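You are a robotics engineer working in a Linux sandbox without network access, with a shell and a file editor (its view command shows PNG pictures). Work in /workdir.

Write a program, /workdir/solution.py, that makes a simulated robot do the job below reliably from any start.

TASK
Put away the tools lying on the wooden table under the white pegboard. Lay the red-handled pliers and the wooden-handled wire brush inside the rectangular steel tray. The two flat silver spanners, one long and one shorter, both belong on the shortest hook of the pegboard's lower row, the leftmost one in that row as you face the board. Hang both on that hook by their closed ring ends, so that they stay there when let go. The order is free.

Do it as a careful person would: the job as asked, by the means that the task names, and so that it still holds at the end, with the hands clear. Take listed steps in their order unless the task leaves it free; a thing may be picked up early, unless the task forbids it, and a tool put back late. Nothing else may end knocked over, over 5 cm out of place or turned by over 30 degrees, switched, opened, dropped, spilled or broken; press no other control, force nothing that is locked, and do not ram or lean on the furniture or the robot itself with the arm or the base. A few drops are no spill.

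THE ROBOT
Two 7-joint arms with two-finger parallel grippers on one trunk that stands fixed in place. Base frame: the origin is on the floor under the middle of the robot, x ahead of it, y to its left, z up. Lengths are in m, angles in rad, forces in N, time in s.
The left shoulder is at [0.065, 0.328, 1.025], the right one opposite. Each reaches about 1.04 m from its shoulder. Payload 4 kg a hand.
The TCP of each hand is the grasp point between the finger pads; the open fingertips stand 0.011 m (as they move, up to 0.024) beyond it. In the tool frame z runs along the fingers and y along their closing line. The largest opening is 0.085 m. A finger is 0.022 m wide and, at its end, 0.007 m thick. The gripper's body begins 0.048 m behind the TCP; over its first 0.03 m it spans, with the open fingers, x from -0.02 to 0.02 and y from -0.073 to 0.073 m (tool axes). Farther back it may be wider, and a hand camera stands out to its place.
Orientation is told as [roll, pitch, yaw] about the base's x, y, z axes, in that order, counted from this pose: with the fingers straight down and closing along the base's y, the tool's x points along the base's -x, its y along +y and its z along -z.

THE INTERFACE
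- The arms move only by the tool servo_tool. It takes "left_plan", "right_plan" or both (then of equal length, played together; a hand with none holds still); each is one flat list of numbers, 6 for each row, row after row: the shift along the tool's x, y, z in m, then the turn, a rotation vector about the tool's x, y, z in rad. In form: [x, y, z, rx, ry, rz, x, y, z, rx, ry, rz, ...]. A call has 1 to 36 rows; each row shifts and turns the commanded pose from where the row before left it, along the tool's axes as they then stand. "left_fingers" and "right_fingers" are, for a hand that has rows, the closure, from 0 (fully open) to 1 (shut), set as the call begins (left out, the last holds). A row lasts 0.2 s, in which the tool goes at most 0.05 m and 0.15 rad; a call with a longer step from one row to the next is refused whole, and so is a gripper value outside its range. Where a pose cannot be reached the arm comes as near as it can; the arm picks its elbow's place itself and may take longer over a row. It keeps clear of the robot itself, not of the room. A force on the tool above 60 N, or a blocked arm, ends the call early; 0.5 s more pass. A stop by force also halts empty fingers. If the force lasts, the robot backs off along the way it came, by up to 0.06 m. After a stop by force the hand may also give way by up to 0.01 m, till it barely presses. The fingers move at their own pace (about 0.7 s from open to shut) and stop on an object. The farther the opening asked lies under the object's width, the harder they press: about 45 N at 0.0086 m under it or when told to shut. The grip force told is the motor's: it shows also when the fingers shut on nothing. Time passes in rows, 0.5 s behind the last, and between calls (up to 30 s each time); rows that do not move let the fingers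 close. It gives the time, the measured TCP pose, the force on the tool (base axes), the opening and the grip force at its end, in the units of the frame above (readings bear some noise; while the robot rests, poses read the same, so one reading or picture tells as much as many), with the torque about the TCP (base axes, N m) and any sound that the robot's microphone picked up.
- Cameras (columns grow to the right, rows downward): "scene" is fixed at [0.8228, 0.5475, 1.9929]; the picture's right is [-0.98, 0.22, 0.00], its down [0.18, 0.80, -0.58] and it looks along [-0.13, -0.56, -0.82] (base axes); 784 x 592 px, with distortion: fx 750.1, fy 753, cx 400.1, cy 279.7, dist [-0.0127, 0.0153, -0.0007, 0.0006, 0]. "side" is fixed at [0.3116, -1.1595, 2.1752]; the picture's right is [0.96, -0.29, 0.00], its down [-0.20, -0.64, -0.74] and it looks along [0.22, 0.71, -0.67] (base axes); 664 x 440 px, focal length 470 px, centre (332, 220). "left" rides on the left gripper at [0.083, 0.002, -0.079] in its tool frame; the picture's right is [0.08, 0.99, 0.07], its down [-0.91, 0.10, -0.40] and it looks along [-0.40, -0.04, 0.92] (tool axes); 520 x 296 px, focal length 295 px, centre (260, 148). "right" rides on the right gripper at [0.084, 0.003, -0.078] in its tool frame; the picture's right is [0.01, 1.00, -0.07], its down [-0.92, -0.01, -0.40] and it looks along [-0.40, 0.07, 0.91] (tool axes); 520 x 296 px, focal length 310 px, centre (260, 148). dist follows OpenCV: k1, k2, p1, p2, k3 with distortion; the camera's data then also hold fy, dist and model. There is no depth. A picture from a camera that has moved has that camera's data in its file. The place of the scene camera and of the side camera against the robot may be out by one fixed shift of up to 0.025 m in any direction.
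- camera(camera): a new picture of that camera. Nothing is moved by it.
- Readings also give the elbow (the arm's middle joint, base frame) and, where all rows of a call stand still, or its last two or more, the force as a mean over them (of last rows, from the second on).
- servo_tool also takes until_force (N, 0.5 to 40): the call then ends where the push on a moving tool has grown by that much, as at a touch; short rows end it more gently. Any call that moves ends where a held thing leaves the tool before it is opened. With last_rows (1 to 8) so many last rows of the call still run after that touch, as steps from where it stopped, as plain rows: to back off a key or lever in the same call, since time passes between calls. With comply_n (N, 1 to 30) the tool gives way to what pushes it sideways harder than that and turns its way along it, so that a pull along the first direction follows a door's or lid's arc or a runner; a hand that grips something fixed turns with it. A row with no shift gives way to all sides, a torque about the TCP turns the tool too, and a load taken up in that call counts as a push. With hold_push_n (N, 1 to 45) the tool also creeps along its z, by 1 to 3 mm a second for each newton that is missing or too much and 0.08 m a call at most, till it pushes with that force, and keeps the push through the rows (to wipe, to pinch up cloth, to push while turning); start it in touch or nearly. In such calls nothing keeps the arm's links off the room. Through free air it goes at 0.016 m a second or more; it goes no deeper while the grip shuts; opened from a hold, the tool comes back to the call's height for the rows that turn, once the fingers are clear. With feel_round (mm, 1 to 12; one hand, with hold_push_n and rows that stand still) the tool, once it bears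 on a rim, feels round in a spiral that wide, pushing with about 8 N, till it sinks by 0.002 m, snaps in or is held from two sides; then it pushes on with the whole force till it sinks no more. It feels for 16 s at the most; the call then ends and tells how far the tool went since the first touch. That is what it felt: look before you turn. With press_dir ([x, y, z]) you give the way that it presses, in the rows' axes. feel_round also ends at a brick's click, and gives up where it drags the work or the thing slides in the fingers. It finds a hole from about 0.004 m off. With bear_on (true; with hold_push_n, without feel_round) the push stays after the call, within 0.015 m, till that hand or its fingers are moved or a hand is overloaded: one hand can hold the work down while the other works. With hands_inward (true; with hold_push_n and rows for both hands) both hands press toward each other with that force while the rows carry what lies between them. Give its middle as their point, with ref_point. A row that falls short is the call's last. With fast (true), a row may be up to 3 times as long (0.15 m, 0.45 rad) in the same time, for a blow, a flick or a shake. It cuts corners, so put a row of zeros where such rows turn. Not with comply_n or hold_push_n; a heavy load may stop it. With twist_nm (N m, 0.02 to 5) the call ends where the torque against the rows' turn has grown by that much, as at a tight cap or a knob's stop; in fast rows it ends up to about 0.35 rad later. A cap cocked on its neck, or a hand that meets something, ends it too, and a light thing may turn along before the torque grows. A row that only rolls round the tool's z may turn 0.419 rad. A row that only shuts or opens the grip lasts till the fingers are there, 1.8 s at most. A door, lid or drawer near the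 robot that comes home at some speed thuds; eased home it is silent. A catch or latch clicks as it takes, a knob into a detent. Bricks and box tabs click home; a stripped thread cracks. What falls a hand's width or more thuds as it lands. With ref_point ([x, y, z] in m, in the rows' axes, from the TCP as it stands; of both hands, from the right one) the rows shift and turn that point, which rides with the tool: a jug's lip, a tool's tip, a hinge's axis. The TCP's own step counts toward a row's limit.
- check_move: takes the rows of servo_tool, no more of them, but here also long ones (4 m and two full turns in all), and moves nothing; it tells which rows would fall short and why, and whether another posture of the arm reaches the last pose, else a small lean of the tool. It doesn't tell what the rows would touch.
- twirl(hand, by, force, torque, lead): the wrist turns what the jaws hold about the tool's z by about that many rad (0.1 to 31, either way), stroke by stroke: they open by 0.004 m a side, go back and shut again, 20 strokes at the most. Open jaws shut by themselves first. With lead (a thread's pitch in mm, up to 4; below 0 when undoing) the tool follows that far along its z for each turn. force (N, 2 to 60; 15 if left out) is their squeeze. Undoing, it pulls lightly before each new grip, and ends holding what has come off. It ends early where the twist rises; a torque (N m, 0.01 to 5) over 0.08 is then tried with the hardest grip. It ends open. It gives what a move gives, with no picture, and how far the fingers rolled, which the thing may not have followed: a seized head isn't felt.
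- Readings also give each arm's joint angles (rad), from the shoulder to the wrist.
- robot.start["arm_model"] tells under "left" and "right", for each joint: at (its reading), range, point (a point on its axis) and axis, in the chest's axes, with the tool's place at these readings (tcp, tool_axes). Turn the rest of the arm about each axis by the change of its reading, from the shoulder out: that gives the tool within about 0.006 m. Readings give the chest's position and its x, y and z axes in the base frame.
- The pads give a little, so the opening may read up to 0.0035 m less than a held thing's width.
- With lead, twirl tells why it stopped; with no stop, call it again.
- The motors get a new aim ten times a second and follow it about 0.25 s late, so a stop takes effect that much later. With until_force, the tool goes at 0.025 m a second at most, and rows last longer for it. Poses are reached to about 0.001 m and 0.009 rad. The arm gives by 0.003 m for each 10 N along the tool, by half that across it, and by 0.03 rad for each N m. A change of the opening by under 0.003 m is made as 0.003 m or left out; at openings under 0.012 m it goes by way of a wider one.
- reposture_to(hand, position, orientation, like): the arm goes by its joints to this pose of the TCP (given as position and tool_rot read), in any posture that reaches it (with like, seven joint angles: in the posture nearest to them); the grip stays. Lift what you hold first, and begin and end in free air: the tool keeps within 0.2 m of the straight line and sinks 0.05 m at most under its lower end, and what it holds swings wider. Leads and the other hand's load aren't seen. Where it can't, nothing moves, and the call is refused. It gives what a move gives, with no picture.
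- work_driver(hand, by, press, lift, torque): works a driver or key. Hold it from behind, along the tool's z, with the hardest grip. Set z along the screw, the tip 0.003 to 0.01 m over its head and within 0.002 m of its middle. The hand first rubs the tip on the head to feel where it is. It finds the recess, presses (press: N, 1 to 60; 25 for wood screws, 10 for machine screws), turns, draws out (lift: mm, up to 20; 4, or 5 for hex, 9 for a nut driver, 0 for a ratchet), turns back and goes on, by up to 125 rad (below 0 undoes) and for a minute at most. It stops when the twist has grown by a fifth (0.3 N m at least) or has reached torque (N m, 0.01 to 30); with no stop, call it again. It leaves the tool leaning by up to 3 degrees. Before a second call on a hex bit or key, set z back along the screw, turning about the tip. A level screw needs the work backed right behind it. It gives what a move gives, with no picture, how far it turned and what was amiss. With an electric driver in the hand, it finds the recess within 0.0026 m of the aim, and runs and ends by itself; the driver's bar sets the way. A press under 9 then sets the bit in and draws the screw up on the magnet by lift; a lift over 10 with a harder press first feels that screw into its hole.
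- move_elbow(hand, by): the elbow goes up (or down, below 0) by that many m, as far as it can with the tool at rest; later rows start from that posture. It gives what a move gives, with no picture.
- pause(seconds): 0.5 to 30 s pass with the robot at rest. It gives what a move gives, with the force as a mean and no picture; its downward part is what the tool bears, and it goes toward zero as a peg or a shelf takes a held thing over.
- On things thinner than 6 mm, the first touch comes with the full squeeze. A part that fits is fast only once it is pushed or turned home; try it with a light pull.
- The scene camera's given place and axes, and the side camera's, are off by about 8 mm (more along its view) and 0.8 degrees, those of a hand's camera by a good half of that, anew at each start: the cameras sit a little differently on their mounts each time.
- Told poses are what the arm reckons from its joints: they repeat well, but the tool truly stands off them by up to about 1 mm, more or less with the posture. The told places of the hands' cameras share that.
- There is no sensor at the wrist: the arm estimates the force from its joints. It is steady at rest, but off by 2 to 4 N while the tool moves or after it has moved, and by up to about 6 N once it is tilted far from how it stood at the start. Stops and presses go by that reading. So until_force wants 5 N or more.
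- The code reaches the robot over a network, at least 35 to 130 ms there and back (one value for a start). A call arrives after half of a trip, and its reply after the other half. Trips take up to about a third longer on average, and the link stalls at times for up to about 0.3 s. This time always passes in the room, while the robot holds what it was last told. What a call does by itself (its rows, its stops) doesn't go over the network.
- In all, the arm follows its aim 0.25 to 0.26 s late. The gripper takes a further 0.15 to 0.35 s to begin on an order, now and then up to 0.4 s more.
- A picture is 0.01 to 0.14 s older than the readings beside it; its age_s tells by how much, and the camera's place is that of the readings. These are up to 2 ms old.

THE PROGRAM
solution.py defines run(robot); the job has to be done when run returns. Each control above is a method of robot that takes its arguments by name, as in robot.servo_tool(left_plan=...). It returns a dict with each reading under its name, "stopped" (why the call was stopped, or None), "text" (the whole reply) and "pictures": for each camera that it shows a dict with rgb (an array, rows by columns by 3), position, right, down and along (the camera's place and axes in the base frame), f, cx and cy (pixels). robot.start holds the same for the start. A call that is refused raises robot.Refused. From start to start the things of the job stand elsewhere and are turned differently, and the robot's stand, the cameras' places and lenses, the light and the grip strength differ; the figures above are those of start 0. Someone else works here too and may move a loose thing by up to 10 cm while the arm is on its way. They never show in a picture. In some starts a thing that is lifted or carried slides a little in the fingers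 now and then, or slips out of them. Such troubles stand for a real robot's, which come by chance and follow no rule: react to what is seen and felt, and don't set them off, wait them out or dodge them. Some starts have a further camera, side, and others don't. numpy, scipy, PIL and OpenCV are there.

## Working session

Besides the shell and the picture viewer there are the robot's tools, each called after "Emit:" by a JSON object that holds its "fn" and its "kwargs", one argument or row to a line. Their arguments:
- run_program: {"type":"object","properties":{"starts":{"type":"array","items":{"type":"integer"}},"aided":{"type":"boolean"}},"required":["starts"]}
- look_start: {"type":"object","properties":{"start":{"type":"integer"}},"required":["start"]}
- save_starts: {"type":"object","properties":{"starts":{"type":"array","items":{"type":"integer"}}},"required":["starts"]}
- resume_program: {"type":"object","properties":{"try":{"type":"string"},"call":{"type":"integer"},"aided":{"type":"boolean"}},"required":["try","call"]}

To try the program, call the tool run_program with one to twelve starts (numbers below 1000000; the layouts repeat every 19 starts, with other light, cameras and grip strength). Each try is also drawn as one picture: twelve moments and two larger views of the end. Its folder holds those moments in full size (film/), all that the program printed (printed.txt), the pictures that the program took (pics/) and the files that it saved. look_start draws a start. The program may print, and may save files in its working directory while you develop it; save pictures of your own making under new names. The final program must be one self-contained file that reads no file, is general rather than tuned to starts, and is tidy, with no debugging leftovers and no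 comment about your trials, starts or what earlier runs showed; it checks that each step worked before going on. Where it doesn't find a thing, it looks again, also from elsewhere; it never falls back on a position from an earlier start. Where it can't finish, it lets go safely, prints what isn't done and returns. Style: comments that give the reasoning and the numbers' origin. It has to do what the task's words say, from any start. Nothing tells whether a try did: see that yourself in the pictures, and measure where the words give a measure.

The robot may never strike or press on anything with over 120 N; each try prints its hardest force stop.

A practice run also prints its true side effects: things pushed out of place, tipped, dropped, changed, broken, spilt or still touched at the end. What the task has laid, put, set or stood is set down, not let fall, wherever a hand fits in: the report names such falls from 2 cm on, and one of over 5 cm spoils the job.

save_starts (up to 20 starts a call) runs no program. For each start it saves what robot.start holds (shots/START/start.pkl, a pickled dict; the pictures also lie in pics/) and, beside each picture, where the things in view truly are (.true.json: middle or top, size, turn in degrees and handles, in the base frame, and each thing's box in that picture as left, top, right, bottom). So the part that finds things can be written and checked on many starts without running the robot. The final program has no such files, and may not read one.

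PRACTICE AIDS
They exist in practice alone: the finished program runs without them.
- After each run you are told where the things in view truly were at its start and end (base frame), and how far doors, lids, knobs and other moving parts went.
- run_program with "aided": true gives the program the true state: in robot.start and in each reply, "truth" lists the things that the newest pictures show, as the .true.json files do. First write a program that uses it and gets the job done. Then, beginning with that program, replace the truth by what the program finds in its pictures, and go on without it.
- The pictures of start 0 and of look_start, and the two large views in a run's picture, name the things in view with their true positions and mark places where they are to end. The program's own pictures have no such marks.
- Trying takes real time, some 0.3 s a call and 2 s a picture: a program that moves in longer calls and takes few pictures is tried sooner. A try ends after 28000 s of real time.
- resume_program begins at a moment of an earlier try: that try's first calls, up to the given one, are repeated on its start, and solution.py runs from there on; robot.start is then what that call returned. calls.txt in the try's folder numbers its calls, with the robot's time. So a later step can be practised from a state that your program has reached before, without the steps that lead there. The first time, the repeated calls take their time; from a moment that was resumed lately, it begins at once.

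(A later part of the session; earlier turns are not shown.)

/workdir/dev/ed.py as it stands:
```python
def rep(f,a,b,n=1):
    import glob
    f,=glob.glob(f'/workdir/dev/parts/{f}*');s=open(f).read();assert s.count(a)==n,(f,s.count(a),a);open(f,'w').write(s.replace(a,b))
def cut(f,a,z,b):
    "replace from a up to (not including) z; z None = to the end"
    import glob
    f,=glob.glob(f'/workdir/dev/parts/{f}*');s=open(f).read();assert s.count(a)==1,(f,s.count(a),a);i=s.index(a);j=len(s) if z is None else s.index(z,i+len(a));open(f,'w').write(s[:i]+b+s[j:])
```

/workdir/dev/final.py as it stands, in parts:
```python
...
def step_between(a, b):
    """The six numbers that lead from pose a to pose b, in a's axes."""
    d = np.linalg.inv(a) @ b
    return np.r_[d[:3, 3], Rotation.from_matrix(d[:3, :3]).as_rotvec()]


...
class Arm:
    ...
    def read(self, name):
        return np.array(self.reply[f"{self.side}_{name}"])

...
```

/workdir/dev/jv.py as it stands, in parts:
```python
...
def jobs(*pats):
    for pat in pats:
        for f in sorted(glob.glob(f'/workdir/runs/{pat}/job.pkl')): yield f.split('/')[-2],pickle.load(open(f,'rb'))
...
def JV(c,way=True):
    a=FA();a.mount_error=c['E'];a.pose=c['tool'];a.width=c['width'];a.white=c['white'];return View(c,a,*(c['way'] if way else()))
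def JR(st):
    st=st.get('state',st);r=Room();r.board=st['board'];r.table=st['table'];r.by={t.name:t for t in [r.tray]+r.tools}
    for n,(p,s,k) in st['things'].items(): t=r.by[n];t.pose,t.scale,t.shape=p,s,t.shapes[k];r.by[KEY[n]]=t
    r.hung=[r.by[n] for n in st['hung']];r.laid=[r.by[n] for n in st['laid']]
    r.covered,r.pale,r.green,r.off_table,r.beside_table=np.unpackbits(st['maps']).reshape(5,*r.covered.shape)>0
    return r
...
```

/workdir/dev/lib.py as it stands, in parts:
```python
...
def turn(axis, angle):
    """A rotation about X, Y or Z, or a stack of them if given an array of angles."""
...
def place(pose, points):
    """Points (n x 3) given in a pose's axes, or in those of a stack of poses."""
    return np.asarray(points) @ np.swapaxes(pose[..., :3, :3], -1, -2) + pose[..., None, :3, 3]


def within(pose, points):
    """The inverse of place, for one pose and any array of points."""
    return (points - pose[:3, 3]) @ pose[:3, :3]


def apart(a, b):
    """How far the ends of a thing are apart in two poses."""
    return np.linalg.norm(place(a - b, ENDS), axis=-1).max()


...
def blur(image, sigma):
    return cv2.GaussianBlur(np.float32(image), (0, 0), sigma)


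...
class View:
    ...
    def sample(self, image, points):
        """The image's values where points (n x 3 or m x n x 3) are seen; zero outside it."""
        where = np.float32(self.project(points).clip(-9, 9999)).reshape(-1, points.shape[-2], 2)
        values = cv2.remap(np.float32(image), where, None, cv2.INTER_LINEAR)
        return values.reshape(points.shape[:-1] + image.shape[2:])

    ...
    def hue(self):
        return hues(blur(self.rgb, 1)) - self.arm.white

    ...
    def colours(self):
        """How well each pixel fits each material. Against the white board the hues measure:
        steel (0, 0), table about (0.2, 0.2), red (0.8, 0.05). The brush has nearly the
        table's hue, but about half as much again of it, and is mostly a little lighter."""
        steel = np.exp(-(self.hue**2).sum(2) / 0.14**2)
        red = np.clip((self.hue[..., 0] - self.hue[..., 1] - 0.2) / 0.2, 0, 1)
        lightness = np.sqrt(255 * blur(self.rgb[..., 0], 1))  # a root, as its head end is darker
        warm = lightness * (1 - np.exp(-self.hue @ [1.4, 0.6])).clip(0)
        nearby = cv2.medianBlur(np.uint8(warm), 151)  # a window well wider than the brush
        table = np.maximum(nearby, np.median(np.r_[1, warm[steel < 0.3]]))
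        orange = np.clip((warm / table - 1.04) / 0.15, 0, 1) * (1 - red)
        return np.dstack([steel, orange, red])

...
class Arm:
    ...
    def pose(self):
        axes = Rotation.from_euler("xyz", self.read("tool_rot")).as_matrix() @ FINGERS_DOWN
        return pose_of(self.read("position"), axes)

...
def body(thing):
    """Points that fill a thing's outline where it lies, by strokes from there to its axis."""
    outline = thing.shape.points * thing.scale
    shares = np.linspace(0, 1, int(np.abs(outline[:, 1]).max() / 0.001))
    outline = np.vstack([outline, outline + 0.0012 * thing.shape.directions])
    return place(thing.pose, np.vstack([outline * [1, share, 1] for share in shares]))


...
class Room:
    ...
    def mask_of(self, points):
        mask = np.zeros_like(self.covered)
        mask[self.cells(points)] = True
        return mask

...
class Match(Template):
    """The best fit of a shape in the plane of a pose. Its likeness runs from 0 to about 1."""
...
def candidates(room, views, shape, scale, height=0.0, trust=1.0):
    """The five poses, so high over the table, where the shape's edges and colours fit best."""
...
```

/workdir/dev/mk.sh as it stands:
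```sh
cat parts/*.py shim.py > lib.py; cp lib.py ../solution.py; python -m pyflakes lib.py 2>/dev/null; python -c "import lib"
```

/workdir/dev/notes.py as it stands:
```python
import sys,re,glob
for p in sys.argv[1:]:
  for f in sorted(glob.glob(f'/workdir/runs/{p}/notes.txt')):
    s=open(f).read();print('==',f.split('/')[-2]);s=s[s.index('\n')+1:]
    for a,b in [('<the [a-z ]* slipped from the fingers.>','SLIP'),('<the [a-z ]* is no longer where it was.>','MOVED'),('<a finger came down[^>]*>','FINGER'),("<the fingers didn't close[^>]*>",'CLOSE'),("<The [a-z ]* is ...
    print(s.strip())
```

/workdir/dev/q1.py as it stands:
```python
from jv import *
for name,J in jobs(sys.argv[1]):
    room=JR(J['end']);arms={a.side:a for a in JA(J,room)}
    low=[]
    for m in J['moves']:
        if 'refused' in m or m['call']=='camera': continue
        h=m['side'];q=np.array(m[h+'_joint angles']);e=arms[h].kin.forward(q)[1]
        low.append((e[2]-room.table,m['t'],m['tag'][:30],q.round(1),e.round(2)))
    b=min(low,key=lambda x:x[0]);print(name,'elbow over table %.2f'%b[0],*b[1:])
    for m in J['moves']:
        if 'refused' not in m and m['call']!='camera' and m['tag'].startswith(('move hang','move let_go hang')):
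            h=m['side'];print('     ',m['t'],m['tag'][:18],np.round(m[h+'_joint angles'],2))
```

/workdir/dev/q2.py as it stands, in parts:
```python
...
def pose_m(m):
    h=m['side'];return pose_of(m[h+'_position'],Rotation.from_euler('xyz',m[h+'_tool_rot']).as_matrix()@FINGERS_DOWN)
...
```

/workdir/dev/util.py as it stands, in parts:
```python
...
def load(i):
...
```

```bash
cd /workdir/dev; python notes.py '035_*'; python q1.py '035_*' | grep "elbow over" | cut -c1-100; python jv.py 035_start137 280 400 v
```

```text
== 035_start131
B @170 .73 layL45(3) .75/3 .75/3 w29.9 .74/1 dz2 
P @264 .92 layR0(0) .90/2 .87/1 z-3.3 w48.9 .80/2 dz-1 
L @354 .75 hangL50(1) .79/4 .82/1 z-.8 w22.9 .81/1 r0.52 r0.47 ok hung 35/51 
S @448 .71 hangL50(2) .74/4 .76/2 z-.9 w17.7 .77/5 r0.53 r0.41 ok hung 61/51 hung 60/52 <All four tools are put away.>
== 035_start133
B @157 .81 layR18(1) .86/2 .84/3 w29.9 .71/2 dz2 
P @249 .90 layR0(0) .87/1 .76/4 z-2.0 w49.1 .70/2 dz-0 
L @309 .68 hangL46(5) .77/4 .81/3 z0.6 w22.4 .77/4 r0.48 r0.39 ok hung 38/51 
S @396 .80 layR0(8) .75/2 .69/5 z0.8 w18.0 .73/5 dz0 
S @460 .73 hangL50(2) .79/5 .77/0 z-.1 w17.7 .76/0 r0.48 r0.38 ok hung 63/53 hung 63/52 <All four tools are put away.>
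== 035_start134
B @180 .77 layL18(17) .93/2 .89/1 w30.0 .80/3 dz0 
B @254 .73 layR33(10) .84/2 .77/1 w30.0 .73/1 dz2 
P @319 .94 layR33(5) .87/1 .83/1 z0.4 w48.4 .79/2 dz-2 
L @369 .74 layR0(8) .74/2 .86/2 z0.0 w22.8 .83/0 dz-0 
L @426 .75 hangL50(1) .82/3 .85/0 z0.0 w22.4 .84/1 r0.56 r0.50 ok hung 39/50 
S @500 .71 hangL50(1) .77/3 .79/0 z0.3 w17.6 .74/2 r0.55 r0.47 ok hung 63/46 hung 62/50 <All four tools are put away.>
== 035_start135
B @165 .73 layL45(7) .80/5 .69/2 w30.0 .77/2 dz0 
P @250 .89 layL33(4) .97/0 .92/1 z-1.4 w48.3 .91/1 dz1 
L @302 .67 layL0(7) .63/1 .79/3 z0.0 w23.2 .88/1 dz-0 
L @347 .72 hangL50(1) .77/3 .75/0 z-.1 w22.8 .73/1 r0.46 r0.43 ok hung 37/51 
S @410 .67 layL0(7) .71/1 .71/2 z0.1 w17.9 .83/1 dz-0 
S @459 .72 hangL50(1) .81/2 .79/1 z-.0 w17.5 .72/1 r0.51 r0.42 ok hung 60/51 hung 59/50 <All four tools are put away.>
== 035_start136
B @156 .84 layR45(4) .86/1 .83/2 w30.0 .84/1 dz1 
P @263 .89 layR0(0) .87/3 .87/1 z0.9 w48.8 .86/2 dz3 
L @341 .73 hangL50(3) .77/2 .78/1 z-.3 w22.4 .78/2 r0.49 r0.44 ok hung 36/49 
S @423 .66 layR18(8) .64/2 .65/0 z0.2 w18.0 .65/6 dz0 
S @487 .67 hangL50(1) .77/4 .76/0 z-.6 w17.6 .75/3 r0.49 r0.40 ok hung 60/49 hung 61/48 <All four tools are put away.>
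== 035_start137
B @169 all wide 3d .28 True wide 3d .36 [180 147] 3d .51 [0 0] .61 layL18(9) .71/1 .77/1 w30.0 .76/2 dz-0 
B @416 .63 layR45(3) .74/5 .12/10 <the B must have been moved.> 
B @453 wide .55 layR45(3) .77/6 .76/1 w30.0 .80/2 dz7 
B @554 wide 
P @570 .91 layR-22(2) .91/2 .85/2 z-1.7 w48.5 .78/1 dz2 
L @622 .73 hangL42(2) .77/5 .76/2 z-2.6 w22.8 .78/4 r0.52 r0.44 ok hung 35/49 
S @710 .65 hangL50(1) .67/2 .65/1 z-.1 w17.5 .62/1 r0.51 r0.37 ok hung 60/51 hung 59/42 
B @821 wide all wide 3d .31 [0 0] 3d .38 [0 0] hung 59/48 
B @1055 wide 3d .32 [0 0] 3d .44 [0 0] hung 59/44 <Not put away: B.>
== 035_start138
B @168 .92 layL18(9) .97/2 1.01/1 w29.6 1.01/1 dz2 
B @245 .91 layR33(2) .85/1 .86/1 w30.0 .77/2 STOP@282 SLIP 
B @286 wide 3d .82 [0 0] .89 layR33(2) .87/1 .85/1 w30.0 .76/1 dz3 
P @421 .89 layL0(10) .95/1 .88/1 z4.0 z1.6 w49.2 .81/1 dz1 
P @486 .91 layR33(2) .80/1 .76/0 z-.8 w48.5 .75/1 dz3 
L @562 .65 hangL50(3) .81/3 .82/1 z0.3 w22.6 .76/0 r0.53 r0.47 ok hung 38/51 
S @641 .62 layL0(7) .68/2 .77/1 z0.7 w18.1 .75/3 STOP@672 SLIP 
S @676 wide 3d .47 [0 0] .66 layL0(7) .57/1 .64/2 z0.6 w18.1 .74/4 dz0 
S @764 .59 hangL50(1) .69/3 .71/2 z0.4 w17.8 .65/2 r0.52 r0.42 ok hung 61/46 hung 62/47 <All four tools are put away.>
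== 035_start139
B @176 .77 layL18(1) .82/0 .83/1 w29.4 .84/2 dz2 
P @257 .86 layL18(1) .87/2 .81/1 z1.7 w48.6 .87/1 dz4 
L @311 .67 hangL50(3) .76/2 .73/1 z0.7 w22.4 .73/2 r0.46 r0.39 ok hung 38/52 
S @380 .65 hangL50(1) .70/5 .72/3 z0.5 w17.6 .71/1 r0.43 r0.37 ok hung 62/52 hung 64/50 <All four tools are put away.>
== 035_start140
B @156 .87 layR18(1) .96/1 .93/1 w29.9 .82/1 dz2 
P @252 .96 layR0(1) .91/1 .87/2 z-.9 w49.1 .79/1 dz1 
L @305 .74 layR0(8) .83/2 .41/8 z0.1 w21.6 .30/6 dz0 
L @383 .81 hangL46(2) .84/3 .82/1 z-.4 w22.4 .78/4 r0.52 r0.42 ok hung 36/49 
S @469 .77 hangL50(2) .75/2 .72/0 z-.1 w17.7 .68/0 r0.51 r0.40 ok hung 61/51 hung 61/49 <All four tools are put away.>
== 035_start141
B @151 .78 layL45(3) .84/3 .82/1 w30.1 .81/1 dz2 
P @233 .91 layL18(3) .92/0 .92/0 z-.3 w53.8 .89/1 dz2 
L @284 .68 hangL50(3) .79/5 .78/2 z0.9 w22.4 .76/1 r0.50 r0.50 r0.42 ok hung 37/49 
S @353 .64 hangL50(1) .75/2 .74/1 z0.8 w17.6 .72/6 r0.47 r0.36 ok hung 62/48 hung 64/51 <All four tools are put away.>
== 035_start142
B @165 .87 layR33(2) .91/0 .91/1 w30.1 .64/6 dz2 
P @261 .93 layR0(0) .85/2 .85/1 z-.2 w48.8 .83/2 dz2 
L @312 .74 hangL50(3) .78/1 .81/3 z0.0 w22.4 .81/1 STOP@353 SLIP 
L @357 wide 3d .49 [0 0] .74 hangL50(3) .78/1 .81/3 z-.0 w22.4 .81/0 REFUSED REPOSTURE REFUSED REPOSTURE REFUSED REPOSTURE REFUSED REPOSTURE REFUSED r0.52 r0.51 r0.44 ok hung 36/38 
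S @488 .71 hangL50(2) .75/2 .76/1 z0.1 w17.6 .72/1 r0.49 r0.40 ok hung 61/46 hung 61/49 <All four tools are put away.>
== 035_start143
B @165 .85 layL18(11) .87/2 .91/1 w30.0 .76/2 dz-0 
B @242 .82 layR45(4) .81/2 .77/1 w29.6 .76/1 dz2 
P @310 .88 layR33(3) .94/1 .93/1 z1.4 w48.5 .92/3 dz4 
L @363 .73 hangL50(4) .79/3 .81/0 z-1.1 w22.6 .74/1 r0.52 r0.41 ok hung 38/35 
S @444 .71 hangL46(1) .78/3 .81/1 z-1.7 w17.0 .74/8 r0.52 r0.39 ok hung 63/31 hung 64/35 <All four tools are put away.>
035_start131 elbow over table 0.33 500.0 move thread hang [-0.4  1.4 -1.3  0.7  0.9 -0.9  0.5] [0.44
035_start133 elbow over table 0.35 381.9 move thread hang [-0.1  1.4 -1.   0.4  0.6 -0.8  0.4] [0.47
035_start134 elbow over table 0.38 308.2 move lower lay [-0.2  1.3 -0.1  0.6 -0.4  0.8  1.3] [ 0.45 
035_start135 elbow over table 0.34 239.3 move lower lay [-0.   1.4 -0.6  0.5 -0.1  0.7  1.4] [0.48 0
035_start136 elbow over table 0.35 249.5 move lower lay [ 0.2  1.4  0.7  0.6  0.1  1.5 -1.8] [ 0.47 
035_start137 elbow over table 0.37 542.8 move lower lay [-0.4  1.3 -0.4  0.6 -0.4  0.9  1.4] [ 0.43 
035_start138 elbow over table 0.39 547.1 move lower lay [ 0.3  1.3 -0.   0.6 -0.   0.7  0.1] [ 0.45 
035_start139 elbow over table 0.37 143.0 move travel calibrate calibrat [ 0.5  1.3 -0.3  0.4  0.7 -1
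035_start140 elbow over table 0.36 454.3 move thread hang [-0.   1.3 -0.8  0.4  0.4 -0.8  0.4] [0.47
035_start141 elbow over table 0.36 405.5 move thread hang [-0.2  1.3  1.5  1.4 -0.7 -1.1 -1. ] [0.46
035_start142 elbow over table 0.33 540.3 move thread hang [-0.4  1.4 -1.4  0.7  0.9 -0.9  0.6] [0.44
035_start143 elbow over table 0.36 295.1 move lower lay [ 0.3  1.3  0.1  0.6  0.7  0.8 -1.2] [ 0.45 
```

View /workdir/dev/a.png

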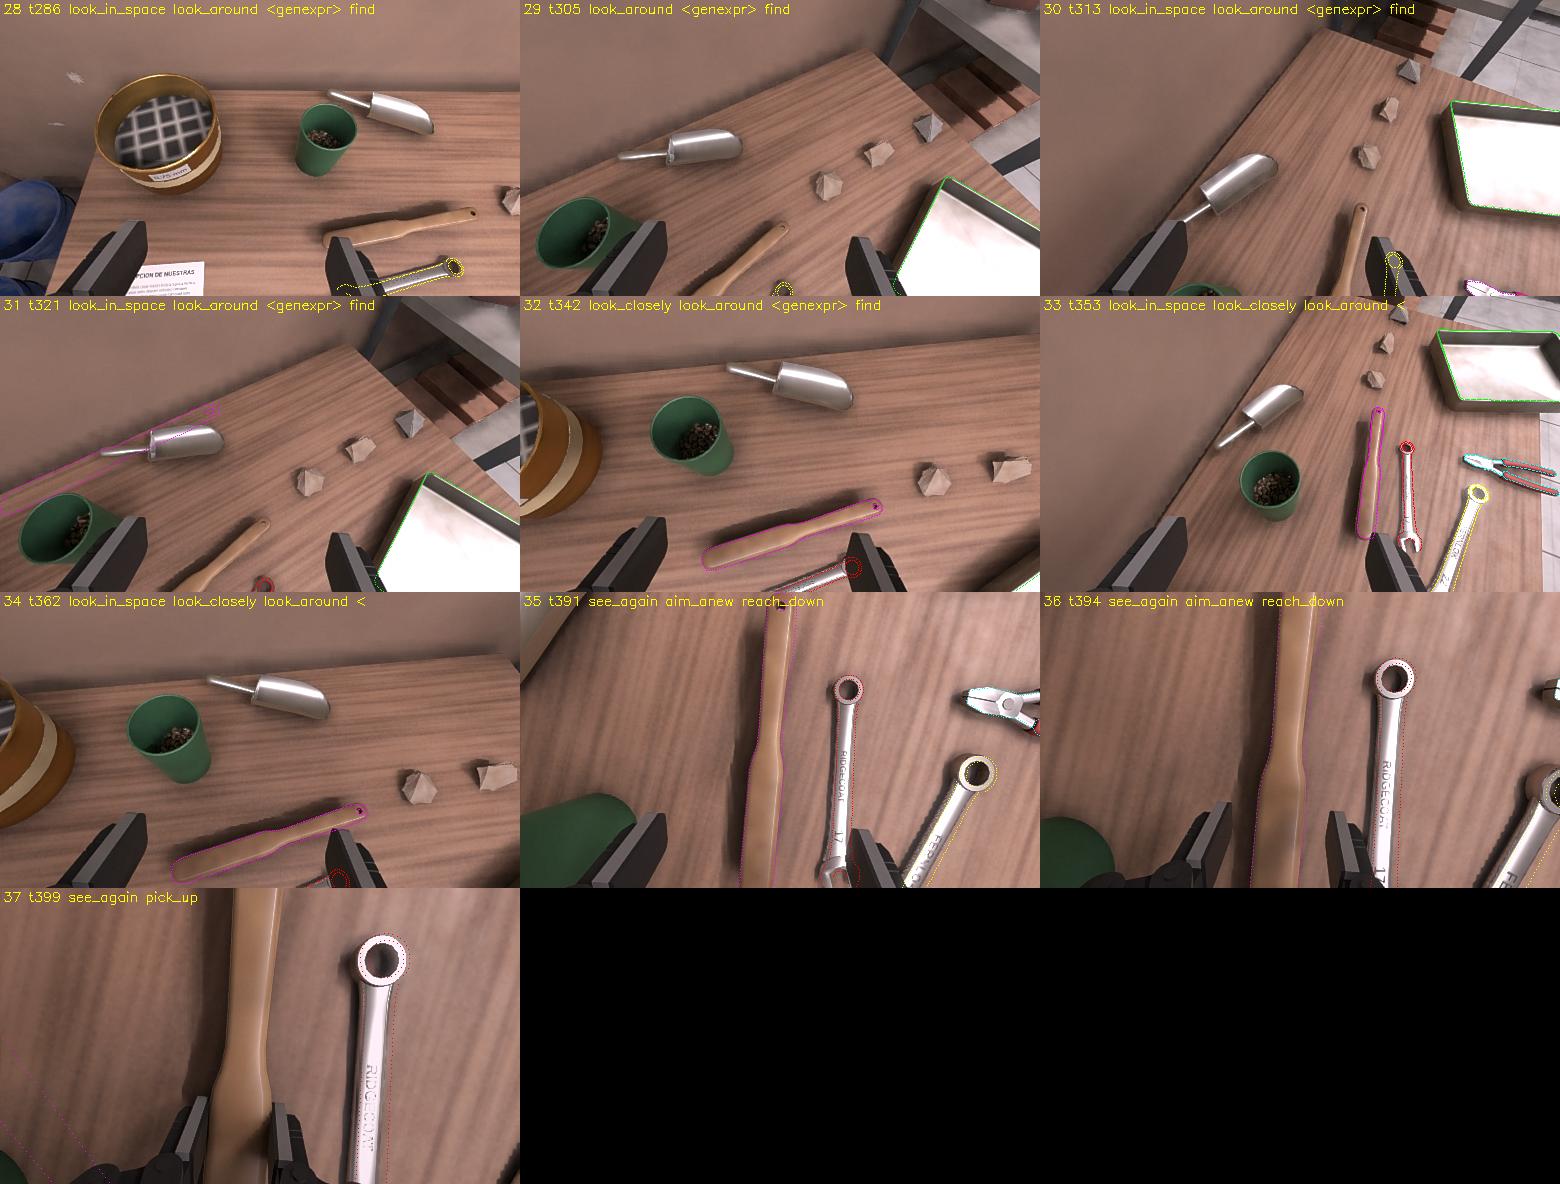

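```bash
cd /workdir/dev; cat > q8.py <<'E'
from jv import *
D={}
for name,J in jobs('026_*','027_*','029_*','030_*','031_*','032_*','035_*'):
    V=J['views'];k=[i for i,c in enumerate(V) if 'reach_down' in c['tag']]
    if not k or V[k[0]]['state']['things']['wire brush'][0] is None: continue
    st=V[k[0]]['state'];W=[c for c in V if 'find_table' in c['tag']][:5]
    T=[]
    for i,c in enumerate(V[:-1]):
        s=c['state']
        if 'wire brush' in s['laid'] and s['things']['wire brush'][0] is not None and 'look_closely' in c['tag'] and 'find' not in c['tag']: T.append((c,s['things']['wire brush'][0]))
    D[name.split('start')[1]]=(name,W,st,V[k[0]-1],T[:1])
pickle.dump(list(D.values()),open('brushdata2.pkl','wb'));print(len(D))
E
python q8.py; cat > q9.py <<'E'
from jv import *
from multiprocessing import Pool
E=pickle.load(open('brushdata2.pkl','rb'))
def col(v,ws,p,lo,span):
    steel=np.exp(-(v.hue**2).sum(2)/0.14**2);red=np.clip((v.hue[...,0]-v.hue[...,1]-0.2)/0.2,0,1);R=[]
    for w in ws:
        warm=255*(blur(v.rgb[...,0],1)/255)**p*(1-np.exp(-v.hue@[w,2-w])).clip(0)
        R.append(warm/np.maximum(cv2.medianBlur(np.uint8(warm),151),np.median(np.r_[1,warm[steel<0.3]])))
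    return np.dstack([steel,np.clip((np.max(R,0)-lo)/span,0,1)*(1-red),red])
P=eval(sys.argv[1])
def one(i):
    name,W,st,C,T=E[i];room=JR(st);b=room.by['wire brush'];out=[];W=[JV(c) for c in W];C=JV(C);T=[(JV(c),p) for c,p in T]
    W=[v for v in W if v.sample(v.clear,place(b.pose,b.outline)).any()]
    for p in P:
        for v in W+[C]+[t[0] for t in T]: v.colours=col(v,*p)
        c=Match([C],b.shape,b.pose,1.)
        out.append((Match(W,b.shape,b.pose,1.).likeness,Match(W,b.shape,b.pose@turn(Z,np.pi),1.).likeness,c.likeness if c.in_sight else 1,Match([T[0][0]],b.shape,T[0][1],1.).likeness if T else 1))
    return name,np.array(out)
if __name__=='__main__':
  with Pool(2) as p: R=p.map(one,range(len(E)),1)
  R=[r for r in R if r[1][:,0].max()>0.25]
  A=np.array([o for n,o in R])
  for n,o in sorted(R,key=lambda r:r[1][:,[0,2,3]].min())[:12]: print(n,' | '.join('%.2f %.2f %.2f %.2f'%tuple(x) for x in o))
  for k,p in enumerate(P): print(p,'wide',np.sort(A[:,k,0])[:4],A[:,k,0].mean().round(2),'margin',np.sort(A[:,k,0]-A[:,k,1])[:3],'close',np.sort(A[:,k,2])[:4],'tray',np.sort(A[:,k,3])[:4])
E
time OMP_NUM_THREADS=1 timeout 570 python q9.py "[([1],1,1.05,.25),([1.4],.5,1.04,.15),([1.4,.6],.5,1.05,.15),([1.5,.4],.5,1.06,.15),([1.6,.3],.5,1.08,.15)]"
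```

```text
49
035_start137 0.32 0.26 1.00 0.40 | 0.39 0.34 1.00 0.35 | 0.55 0.53 0.78 0.72 | 0.57 0.54 0.79 0.74 | 0.56 0.54 0.79 0.72
035_start131 0.33 0.25 0.54 0.36 | 0.54 0.41 0.73 0.49 | 0.52 0.40 0.72 0.47 | 0.52 0.40 0.73 0.46 | 0.49 0.37 0.73 0.43
035_start139 0.44 0.30 0.65 0.55 | 0.66 0.43 0.77 0.62 | 0.65 0.43 0.76 0.60 | 0.65 0.43 0.76 0.61 | 0.64 0.41 0.76 0.61
032_start128 0.49 0.35 0.70 0.60 | 0.66 0.48 0.78 0.78 | 0.66 0.48 0.78 0.76 | 0.66 0.48 0.79 0.79 | 0.67 0.48 0.79 0.80
027_start7 0.51 0.36 0.75 0.73 | 0.67 0.47 0.80 0.77 | 0.66 0.46 0.80 0.75 | 0.67 0.47 0.81 0.77 | 0.67 0.46 0.81 0.76
032_start123 0.52 0.38 0.75 0.72 | 0.55 0.48 0.79 0.73 | 0.66 0.59 0.82 0.88 | 0.66 0.59 0.81 0.89 | 0.66 0.58 0.80 0.87
032_start130 0.52 0.40 0.68 0.73 | 0.62 0.50 0.73 0.86 | 0.61 0.50 0.72 0.85 | 0.61 0.50 0.73 0.84 | 0.61 0.50 0.73 0.83
027_start6 0.52 0.33 0.75 0.71 | 0.65 0.45 0.79 0.74 | 0.65 0.47 0.79 0.75 | 0.63 0.47 0.79 0.75 | 0.61 0.45 0.79 0.73
027_start20 0.61 0.48 0.54 0.79 | 0.63 0.55 0.67 0.82 | 0.64 0.56 0.75 0.86 | 0.64 0.56 0.76 0.86 | 0.64 0.57 0.75 0.85
031_start125 0.56 0.41 0.84 0.79 | 0.69 0.56 0.86 0.74 | 0.69 0.57 0.85 0.74 | 0.69 0.56 0.85 0.73 | 0.67 0.55 0.84 0.70
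031_start124 0.58 0.44 0.78 0.71 | 0.69 0.55 0.85 0.78 | 0.69 0.56 0.84 0.81 | 0.69 0.57 0.84 0.81 | 0.67 0.56 0.84 0.79
035_start141 0.60 0.42 0.67 0.63 | 0.68 0.54 0.78 0.78 | 0.68 0.54 0.78 0.77 | 0.69 0.54 0.79 0.78 | 0.69 0.54 0.79 0.78
([1], 1, 1.05, 0.25) wide [0.32 0.33 0.44 0.49] 0.64 margin [0.05 0.08 0.12] close [0.54 0.54 0.64 0.65] tray [0.36 0.4  0.55 0.6 ]
([1.4], 0.5, 1.04, 0.15) wide [0.39 0.54 0.55 0.62] 0.69 margin [0.05 0.07 0.08] close [0.67 0.73 0.73 0.73] tray [0.35 0.49 0.62 0.66]
([1.4, 0.6], 0.5, 1.05, 0.15) wide [0.52 0.55 0.61 0.63] 0.7 margin [0.02 0.07 0.07] close [0.72 0.72 0.72 0.75] tray [0.47 0.6  0.64 0.72]
([1.5, 0.4], 0.5, 1.06, 0.15) wide [0.52 0.57 0.61 0.63] 0.7 margin [0.02 0.07 0.07] close [0.72 0.73 0.73 0.76] tray [0.46 0.61 0.64 0.73]
([1.6, 0.3], 0.5, 1.08, 0.15) wide [0.49 0.56 0.61 0.61] 0.7 margin [0.02 0.07 0.07] close [0.71 0.73 0.73 0.75] tray [0.43 0.61 0.62 0.7 ]
real	1m22.050s
user	2m33.132s
sys	0m3.789s
```

```bash
cd /workdir/dev; python - <<'E'
from ed import *
rep('25','''        table's hue, but about half as much again of it, and is mostly a little lighter."""''','''        table's hue, but more of its red or its yellow, and is mostly a little lighter."""''')
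cut('25','        warm = lightness *','        return np.dstack([steel, orange, red])','''        orange = 0
        for weights in ([1.4, 0.6], [0.6, 1.4]):
            warm = lightness * (1 - np.exp(-self.hue @ weights)).clip(0)
            nearby = cv2.medianBlur(np.uint8(warm), 151)  # a window well wider than the brush
            table = np.maximum(nearby, np.median(np.r_[1, warm[steel < 0.3]]))
            orange = np.maximum(orange, np.clip((warm / table - 1.05) / 0.15, 0, 1) * (1 - red))
''')
E
sh mk.sh; cat > q10.py <<'E'
from jv import *
from multiprocessing import Pool
E=pickle.load(open('brushdata2.pkl','rb'))
def one(i):
    name,V,st,C,T=E[i];room=JR(st);b=room.by['wire brush'];W=[JV(c) for c in V];C=JV(C)
    ms=sorted([Match(W,b.shape,q,1.0) for q in candidates(room,W,b.shape,1.0)],key=lambda m:-m.likeness);t=ms[0]
    X=[JV(c) for c in V];own=room.mask_of(body(t))
    for x,v in zip(X,W): x.colours=v.colours;x.in_the_way=(within(x.tool,place(t.pose,b.shape.points*[1.1,2,1])),)
    F=[]
    for S,Q in [(W,X),(W[2:3],X[2:3]),(W[-1:],X[-1:])]:
        F.append(max([m.likeness for q in candidates(room,Q,b.shape,1.0)[:3] for m in [Match(S,b.shape,q,1.0)] if m.in_sight and not (room.mask_of(body(m))&own).any()],default=0))
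    return name,(t.likeness,apart(t.pose,b.pose),Match([C],b.shape,b.pose,1.).likeness,Match([C],b.shape,b.pose@turn(Z,np.pi),1.).likeness,*F)
with Pool(2) as p: R=p.map(one,range(len(E)),1)
A=np.array([o for n,o in R])
for n,o in R:
    if o[1]>0.02 or o[3]>0.62 or max(o[4:])>0.24: print(n,np.array(o))
print('min',A.min(0),'max',A.max(0))
E
time OMP_NUM_THREADS=1 timeout 575 python q10.py
```

```text
027_start1 [0.73 0.   0.81 0.63 0.2  0.25 0.17]
027_start12 [0.72 0.   0.82 0.57 0.21 0.28 0.21]
027_start14 [0.7  0.   0.82 0.46 0.19 0.16 0.28]
027_start17 [0.69 0.   0.83 0.54 0.23 0.32 0.15]
029_start18 [0.72 0.   0.85 0.54 0.19 0.12 0.29]
027_start20 [0.64 0.   0.75 0.55 0.19 0.29 0.14]
027_start23 [0.66 0.   0.78 0.59 0.13 0.29 0.14]
027_start7 [0.67 0.   0.8  0.47 0.2  0.14 0.26]
030_start22 [0.76 0.   0.9  0.55 0.26 0.08 0.13]
030_start26 [0.71 0.   0.85 0.48 0.22 0.14 0.26]
030_start28 [0.78 0.   0.85 0.48 0.16 0.31 0.18]
031_start114 [0.7  0.   0.84 0.6  0.25 0.14 0.14]
031_start115 [0.68 0.   0.82 0.64 0.07 0.25 0.15]
031_start118 [0.69 0.   0.82 0.51 0.22 0.28 0.15]
031_start122 [0.74 0.   0.84 0.59 0.24 0.17 0.09]
031_start124 [0.69 0.   0.84 0.49 0.17 0.25 0.18]
032_start126 [0.71 0.   0.83 0.53 0.2  0.26 0.16]
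032_start127 [0.72 0.   0.83 0.51 0.26 0.12 0.14]
032_start128 [0.66 0.   0.78 0.45 0.18 0.24 0.26]
032_start132 [0.71 0.   0.88 0.56 0.2  0.07 0.29]
035_start137 [0.55 0.   0.78 0.47 0.16 0.31 0.16]
035_start140 [0.73 0.   0.87 0.5  0.22 0.14 0.25]
min [0.52 0.   0.72 0.41 0.07 0.07 0.  ] max [0.79 0.   0.92 0.64 0.26 0.32 0.29]
real	4m19.020s
user	8m19.698s
sys	0m4.249s
```

```bash
cd /workdir/dev; python - <<'E'
from q2 import *
E=[]
for n,J in jobs('035_*'):
    for m in J['moves']:
        if m['call']=='servo_tool' and not m.get('stopped') and m['tag'].startswith(('move hang','move travel reach_down')): s=step_between(m['aim'],pose_m(m));E.append((np.linalg.norm(s[:3])*1e3,np.linalg.norm(s[3:])*1e3))
print(np.percentile(E,[50,90,100],axis=0))
E
sh fin.sh; cp final.py ../solution.py; cp -r parts parts_036; grep -n "DEV\|pickle\|open(\|note(\"" ../solution.py; python -c "import ast;ast.parse(open('../solution.py').read())"; grep -n -A18 "def colours" ../solution.py
```

```text
[[0.67 3.77]
 [1.42 5.9 ]
 [4.79 8.85]]
unused {'_'} undefined set()
2003 lines; long: [] blank: 0
314:    def colours(self):
315-        """How well each pixel fits each material. Against the white board the hues measure:
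316-        steel (0, 0), table about (0.2, 0.2), red (0.8, 0.05). The brush has nearly the
317-        table's hue, but more of its red or its yellow, and is mostly a little lighter."""
318-        steel = np.exp(-(self.hue**2).sum(2) / 0.14**2)
319-        red = np.clip((self.hue[..., 0] - self.hue[..., 1] - 0.2) / 0.2, 0, 1)
320-        lightness = np.sqrt(255 * blur(self.rgb[..., 0], 1))  # a root, as its head end is darker
321-        orange = 0
322-        for weights in ([1.4, 0.6], [0.6, 1.4]):
323-            warm = lightness * (1 - np.exp(-self.hue @ weights)).clip(0)
324-            nearby = cv2.medianBlur(np.uint8(warm), 151)  # a window well wider than the brush
325-            table = np.maximum(nearby, np.median(np.r_[1, warm[steel < 0.3]]))
326-            orange = np.maximum(orange, np.clip((warm / table - 1.05) / 0.15, 0, 1) * (1 - red))
327-        return np.dstack([steel, orange, red])
328-
329-    @cached_property
330-    def clear(self):
331-        """1 where the gripper does not hide the scene."""
332-        mask = np.ones(self.rgb.shape[:2], np.float32)
```

Emit:
{"fn": "run_program", "kwargs": {
  "starts": [144,145,146,147,148,149,150,151,152,153,154,155]
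}}

```text
start 144: the program ran to its end; ended at 695 s after 325 calls; force stops 0; side effects: none; picture: runs/036_start144/film.png
truly, at the start (base frame, m): pliers middle [0.304, -0.433, 0.773], turned 60.0 degrees; sample tray middle [0.14, -0.837, 0.788], turned -117.0 degrees; wire brush middle [0.512, -0.591, 0.785], turned 51.0 degrees; spanner middle [0.406, -0.45, 0.771], turned 53.0 degrees; bottom left pegboard hook top [0.933, -0.536, 1.427], turned -131.0 degrees; spanner middle [0.44, -0.517, 0.77], turned 46.0 degrees; jaw crusher hopper lid middle [0.505, 0.639, 0.935], turned to -0.0 degrees (shut 0.0, open 100.0); intake form middle [0.606, -0.237, 0.766], its own corners [[0.566, -0.115, 0.766], [0.477, -0.234, 0.765], [0.645, -0.36, 0.765], [0.734, -0.241, 0.765]], 100% lying open
truly, at the end (base frame, m): pliers middle [0.121, -0.784, 0.777], turned -125.0 degrees; sample tray middle [0.14, -0.837, 0.788], turned -117.0 degrees; wire brush middle [0.184, -0.861, 0.789], turned -133.0 degrees; spanner middle [0.948, -0.536, 1.301], turned 156.0 degrees; bottom left pegboard hook top [0.933, -0.536, 1.427], turned -131.0 degrees; spanner middle [0.919, -0.54, 1.325], turned 154.0 degrees; paint brush middle [0.828, -0.68, 1.525], turned 139.0 degrees
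truly, parts that move: jaw crusher hopper lid turns from 0 (shut) to 100 (open) degrees: -0 at the start, -0 to -0 on the way, -0 at the end
Trying again: the wire brush came down on something.
Trying again: the short spanner slipped from the fingers.
All four tools are put away.

start 145: the program ran to its end; ended at 1004 s after 446 calls; force stops 0; side effects: none; picture: runs/036_start145/film.png
truly, at the start (base frame, m): pliers middle [0.714, -0.147, 0.777], turned -172.0 degrees; sample tray middle [0.885, -0.316, 0.791], turned 39.0 degrees; wire brush middle [0.771, 0.026, 0.789], turned 122.0 degrees; spanner middle [0.5, 0.042, 0.775], turned -57.0 degrees; bottom left pegboard hook top [0.768, 0.56, 1.431], turned -51.0 degrees; spanner middle [0.681, 0.06, 0.774], turned 129.0 degrees; intake form middle [0.417, 0.289, 0.769], its own corners [[0.29, 0.271, 0.77], [0.391, 0.163, 0.769], [0.544, 0.306, 0.769], [0.443, 0.414, 0.769]], 100% lying open
truly, at the end (base frame, m): pliers middle [0.844, -0.294, 0.781], turned -163.0 degrees; sample tray middle [0.885, -0.316, 0.791], turned 39.0 degrees; wire brush middle [0.916, -0.352, 0.793], turned -155.0 degrees; spanner middle [0.769, 0.573, 1.305], turned -128.0 degrees; bottom left pegboard hook top [0.768, 0.56, 1.431], turned -51.0 degrees; spanner middle [0.768, 0.547, 1.329], turned -159.0 degrees; paint brush middle [0.892, 0.431, 1.529], turned -141.0 degrees
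Trying again: the wire brush slipped from the fingers.
Trying again: the pliers slipped from the fingers.
Trying again: the short spanner slipped from the fingers.
Trying again: the short spanner slipped from the fingers.
All four tools are put away.

start 146: the program ran to its end; ended at 540 s after 250 calls; force stops 0; side effects: none; picture: runs/036_start146/film.png
truly, at the start (base frame, m): pliers middle [0.479, -0.085, 0.767], turned -100.0 degrees; sample tray middle [0.607, -0.451, 0.782], turned -97.0 degrees; wire brush middle [0.712, -0.094, 0.779], turned 83.0 degrees; spanner middle [0.538, -0.035, 0.765], turned 92.0 degrees; bottom left pegboard hook top [1.009, 0.288, 1.421], turned -89.0 degrees; spanner middle [0.65, -0.144, 0.764], turned 96.0 degrees; intake form middle [0.566, 0.294, 0.76], its own corners [[0.455, 0.359, 0.76], [0.467, 0.212, 0.76], [0.676, 0.229, 0.76], [0.664, 0.376, 0.76]], 100% lying open
truly, at the end (base frame, m): pliers middle [0.582, -0.414, 0.771], turned 68.0 degrees; sample tray middle [0.607, -0.451, 0.782], turned -97.0 degrees; wire brush middle [0.654, -0.46, 0.783], turned -112.0 degrees; spanner middle [1.02, 0.298, 1.295], turned -165.0 degrees; bottom left pegboard hook top [1.009, 0.288, 1.421], turned -89.0 degrees; spanner middle [1.002, 0.276, 1.32], turned -159.0 degrees; paint brush middle [1.026, 0.11, 1.519], turned -179.0 degrees
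All four tools are put away.

start 147: the program ran to its end; ended at 498 s after 233 calls; force stops 0; side effects: none; picture: runs/036_start147/film.png
truly, at the start (base frame, m): pliers middle [0.489, -0.277, 0.759], turned 97.0 degrees; sample tray middle [0.635, -0.586, 0.774], turned -159.0 degrees; wire brush middle [0.689, -0.339, 0.772], turned -9.0 degrees; spanner middle [0.564, -0.087, 0.757], turned 80.0 degrees; bottom left pegboard hook top [1.022, 0.216, 1.414], turned -84.0 degrees; spanner middle [0.668, -0.128, 0.756], turned 107.0 degrees
truly, at the end (base frame, m): pliers middle [0.593, -0.571, 0.763], turned 22.0 degrees; sample tray middle [0.635, -0.586, 0.774], turned -159.0 degrees; wire brush middle [0.657, -0.626, 0.776], turned 35.0 degrees; spanner middle [1.033, 0.227, 1.288], turned -156.0 degrees; bottom left pegboard hook top [1.022, 0.216, 1.414], turned -84.0 degrees; spanner middle [1.015, 0.203, 1.312], turned -161.0 degrees; paint brush middle [1.054, 0.04, 1.512], turned -174.0 degrees
All four tools are put away.

start 148: the program ran to its end; ended at 593 s after 261 calls; force stops 0; side effects: none; picture: runs/036_start148/film.png
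truly, at the start (base frame, m): pliers middle [0.547, 0.058, 0.775], turned -52.0 degrees; sample tray middle [0.953, -0.138, 0.79], turned -180.0 degrees; wire brush middle [0.777, 0.238, 0.787], turned 136.0 degrees; spanner middle [0.605, 0.197, 0.773], turned 146.0 degrees; bottom left pegboard hook top [0.753, 0.646, 1.429], turned -48.0 degrees; spanner middle [0.725, 0.19, 0.772], turned 131.0 degrees; intake form middle [0.415, 0.359, 0.768], its own corners [[0.288, 0.335, 0.768], [0.395, 0.232, 0.768], [0.541, 0.382, 0.768], [0.435, 0.486, 0.768]], 100% lying open
truly, at the end (base frame, m): pliers middle [0.953, -0.097, 0.779], turned 15.0 degrees; sample tray middle [0.953, -0.138, 0.79], turned -180.0 degrees; wire brush middle [0.948, -0.183, 0.791], turned 166.0 degrees; spanner middle [0.754, 0.66, 1.303], turned -126.0 degrees; bottom left pegboard hook top [0.753, 0.646, 1.429], turned -48.0 degrees; spanner middle [0.755, 0.631, 1.327], turned -125.0 degrees; paint brush middle [0.883, 0.523, 1.527], turned -138.0 degrees
All four tools are put away.

start 149: the program ran to its end; ended at 786 s after 346 calls; force stops 0; side effects: none; picture: runs/036_start149/film.png
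truly, at the start (base frame, m): pliers middle [0.672, -0.197, 0.77], turned 38.0 degrees; sample tray middle [0.872, -0.312, 0.785], turned 49.0 degrees; wire brush middle [0.783, 0.023, 0.783], turned 132.0 degrees; spanner middle [0.475, -0.004, 0.768], turned -41.0 degrees; bottom left pegboard hook top [0.781, 0.515, 1.425], turned -52.0 degrees; spanner middle [0.714, -0.012, 0.767], turned 133.0 degrees; intake form middle [0.426, 0.249, 0.763], its own corners [[0.299, 0.232, 0.763], [0.398, 0.123, 0.763], [0.553, 0.265, 0.763], [0.454, 0.374, 0.763]], 100% lying open; sieve with pan middle [0.61, 0.433, 0.82], turned -111.0 degrees
truly, at the end (base frame, m): pliers middle [0.875, -0.269, 0.774], turned 41.0 degrees; sample tray middle [0.872, -0.312, 0.785], turned 49.0 degrees; wire brush middle [0.91, -0.342, 0.787], turned -148.0 degrees; spanner middle [0.782, 0.529, 1.299], turned -126.0 degrees; bottom left pegboard hook top [0.781, 0.515, 1.425], turned -52.0 degrees; spanner middle [0.782, 0.501, 1.323], turned -128.0 degrees; paint brush middle [0.903, 0.385, 1.523], turned -142.0 degrees
Trying again: the long spanner slipped from the fingers.
All four tools are put away.

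start 150: the program ran to its end; ended at 528 s after 246 calls; force stops 0; side effects: none; picture: runs/036_start150/film.png
truly, at the start (base frame, m): pliers middle [0.506, 0.036, 0.778], turned 59.0 degrees; sample tray middle [0.63, -0.367, 0.792], turned -72.0 degrees; wire brush middle [0.758, 0.1, 0.79], turned 102.0 degrees; spanner middle [0.593, 0.176, 0.776], turned 98.0 degrees; bottom left pegboard hook top [0.992, 0.466, 1.432], turned -83.0 degrees; spanner middle [0.671, 0.143, 0.774], turned 86.0 degrees; intake form middle [0.55, 0.425, 0.77], its own corners [[0.433, 0.478, 0.77], [0.461, 0.332, 0.77], [0.667, 0.372, 0.77], [0.639, 0.517, 0.77]], 100% lying open
truly, at the end (base frame, m): pliers middle [0.616, -0.414, 0.781], turned 100.0 degrees; sample tray middle [0.63, -0.367, 0.792], turned -72.0 degrees; wire brush middle [0.677, -0.35, 0.794], turned 124.0 degrees; spanner middle [1.001, 0.477, 1.306], turned -163.0 degrees; bottom left pegboard hook top [0.992, 0.466, 1.432], turned -83.0 degrees; spanner middle [0.986, 0.454, 1.33], turned -171.0 degrees; paint brush middle [1.028, 0.291, 1.53], turned -173.0 degrees
All four tools are put away.

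start 151: the program ran to its end; ended at 578 s after 265 calls; force stops 0; side effects: none; picture: runs/036_start151/film.png
truly, at the start (base frame, m): pliers middle [0.514, -0.12, 0.761], turned -2.0 degrees; sample tray middle [0.615, -0.321, 0.776], turned -173.0 degrees; wire brush middle [0.735, 0.036, 0.773], turned 108.0 degrees; spanner middle [0.568, 0.101, 0.759], turned 91.0 degrees; bottom left pegboard hook top [1.0, 0.409, 1.415], turned -86.0 degrees; spanner middle [0.675, -0.061, 0.758], turned 106.0 degrees; intake form middle [0.557, 0.387, 0.754], its own corners [[0.442, 0.445, 0.754], [0.464, 0.299, 0.753], [0.671, 0.329, 0.753], [0.65, 0.476, 0.754]], 100% lying open
truly, at the end (base frame, m): pliers middle [0.635, -0.289, 0.765], turned 8.0 degrees; sample tray middle [0.615, -0.321, 0.776], turned -173.0 degrees; wire brush middle [0.618, -0.367, 0.777], turned 172.0 degrees; spanner middle [0.998, 0.419, 1.29], turned -160.0 degrees; bottom left pegboard hook top [1.0, 0.409, 1.415], turned -86.0 degrees; spanner middle [0.987, 0.397, 1.314], turned -164.0 degrees; paint brush middle [1.028, 0.233, 1.513], turned -176.0 degrees
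All four tools are put away.

start 152: the program ran to its end; ended at 566 s after 262 calls; force stops 0; side effects: none; picture: runs/036_start152/film.png
truly, at the start (base frame, m): pliers middle [0.437, -0.12, 0.769], turned 107.0 degrees; sample tray middle [0.558, -0.471, 0.783], turned 99.0 degrees; wire brush middle [0.699, 0.032, 0.781], turned -120.0 degrees; spanner middle [0.513, 0.017, 0.767], turned 108.0 degrees; bottom left pegboard hook top [1.025, 0.258, 1.423], turned -91.0 degrees; spanner middle [0.707, -0.185, 0.765], turned 23.0 degrees; intake form middle [0.582, 0.281, 0.761], its own corners [[0.473, 0.351, 0.761], [0.48, 0.203, 0.761], [0.69, 0.212, 0.761], [0.683, 0.36, 0.761]], 100% lying open
truly, at the end (base frame, m): pliers middle [0.536, -0.517, 0.772], turned 92.0 degrees; sample tray middle [0.558, -0.471, 0.783], turned 99.0 degrees; wire brush middle [0.605, -0.462, 0.785], turned 113.0 degrees; spanner middle [1.035, 0.268, 1.297], turned -166.0 degrees; bottom left pegboard hook top [1.025, 0.258, 1.423], turned -91.0 degrees; spanner middle [1.016, 0.246, 1.321], turned -167.0 degrees; paint brush middle [1.035, 0.08, 1.521], turned 178.0 degrees
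All four tools are put away.

start 153: the program ran to its end; ended at 669 s after 327 calls; force stops 0; side effects: none; picture: runs/036_start153/film.png
truly, at the start (base frame, m): pliers middle [0.703, -0.184, 0.773], turned 26.0 degrees; sample tray middle [0.928, -0.356, 0.788], turned 78.0 degrees; wire brush middle [0.791, 0.027, 0.785], turned 129.0 degrees; spanner middle [0.563, -0.033, 0.771], turned -60.0 degrees; bottom left pegboard hook top [0.783, 0.508, 1.427], turned -51.0 degrees; spanner middle [0.699, 0.002, 0.77], turned 126.0 degrees; intake form middle [0.429, 0.24, 0.766], its own corners [[0.302, 0.223, 0.766], [0.403, 0.114, 0.766], [0.557, 0.257, 0.766], [0.456, 0.365, 0.766]], 100% lying open
truly, at the end (base frame, m): pliers middle [0.915, -0.298, 0.777], turned -139.0 degrees; sample tray middle [0.928, -0.356, 0.788], turned 78.0 degrees; wire brush middle [0.95, -0.351, 0.789], turned -132.0 degrees; spanner middle [0.785, 0.523, 1.301], turned -128.0 degrees; bottom left pegboard hook top [0.783, 0.508, 1.427], turned -51.0 degrees; spanner middle [0.784, 0.494, 1.326], turned -127.0 degrees; paint brush middle [0.905, 0.379, 1.525], turned -141.0 degrees
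All four tools are put away.

start 154: the program ran to its end; ended at 522 s after 267 calls; force stops 0; side effects: none; picture: runs/036_start154/film.png
truly, at the start (base frame, m): pliers middle [0.495, 0.306, 0.759], turned -34.0 degrees; sample tray middle [0.896, 0.041, 0.774], turned -88.0 degrees; wire brush middle [0.808, 0.286, 0.772], turned -124.0 degrees; spanner middle [0.432, 0.499, 0.757], turned -119.0 degrees; bottom left pegboard hook top [0.646, 0.905, 1.414], turned -43.0 degrees; spanner middle [0.649, 0.393, 0.756], turned -53.0 degrees
truly, at the end (base frame, m): pliers middle [0.879, -0.011, 0.763], turned -43.0 degrees; sample tray middle [0.896, 0.041, 0.774], turned -88.0 degrees; wire brush middle [0.929, 0.051, 0.776], turned 114.0 degrees; spanner middle [0.646, 0.92, 1.287], turned -118.0 degrees; bottom left pegboard hook top [0.646, 0.905, 1.414], turned -43.0 degrees; spanner middle [0.651, 0.892, 1.312], turned -118.0 degrees; paint brush middle [0.786, 0.794, 1.512], turned -134.0 degrees
Trying again: the wire brush must have been moved.
All four tools are put away.

start 155: the program ran to its end; ended at 947 s after 427 calls; force stops 0; side effects: none; picture: runs/036_start155/film.png
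truly, at the start (base frame, m): pliers middle [0.473, 0.026, 0.762], turned -63.0 degrees; sample tray middle [0.68, -0.464, 0.777], turned -119.0 degrees; wire brush middle [0.763, -0.06, 0.775], turned 91.0 degrees; spanner middle [0.602, 0.02, 0.76], turned 94.0 degrees; bottom left pegboard hook top [1.006, 0.306, 1.417], turned -85.0 degrees; spanner middle [0.679, 0.033, 0.759], turned -79.0 degrees; intake form middle [0.563, 0.282, 0.755], its own corners [[0.448, 0.339, 0.755], [0.47, 0.193, 0.755], [0.678, 0.224, 0.755], [0.656, 0.371, 0.755]], 100% lying open
truly, at the end (base frame, m): pliers middle [0.629, -0.469, 0.766], turned -119.0 degrees; sample tray middle [0.68, -0.464, 0.777], turned -119.0 degrees; wire brush middle [0.723, -0.487, 0.779], turned -104.0 degrees; spanner middle [1.013, 0.316, 1.291], turned -159.0 degrees; bottom left pegboard hook top [1.006, 0.306, 1.417], turned -85.0 degrees; spanner middle [0.998, 0.294, 1.315], turned -177.0 degrees; paint brush middle [1.035, 0.13, 1.515], turned -175.0 degrees
Trying again: the short spanner slipped from the fingers.
Trying again: the short spanner slipped from the fingers.
Trying again: the short spanner slipped from the fingers.
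All four tools are put away.
```

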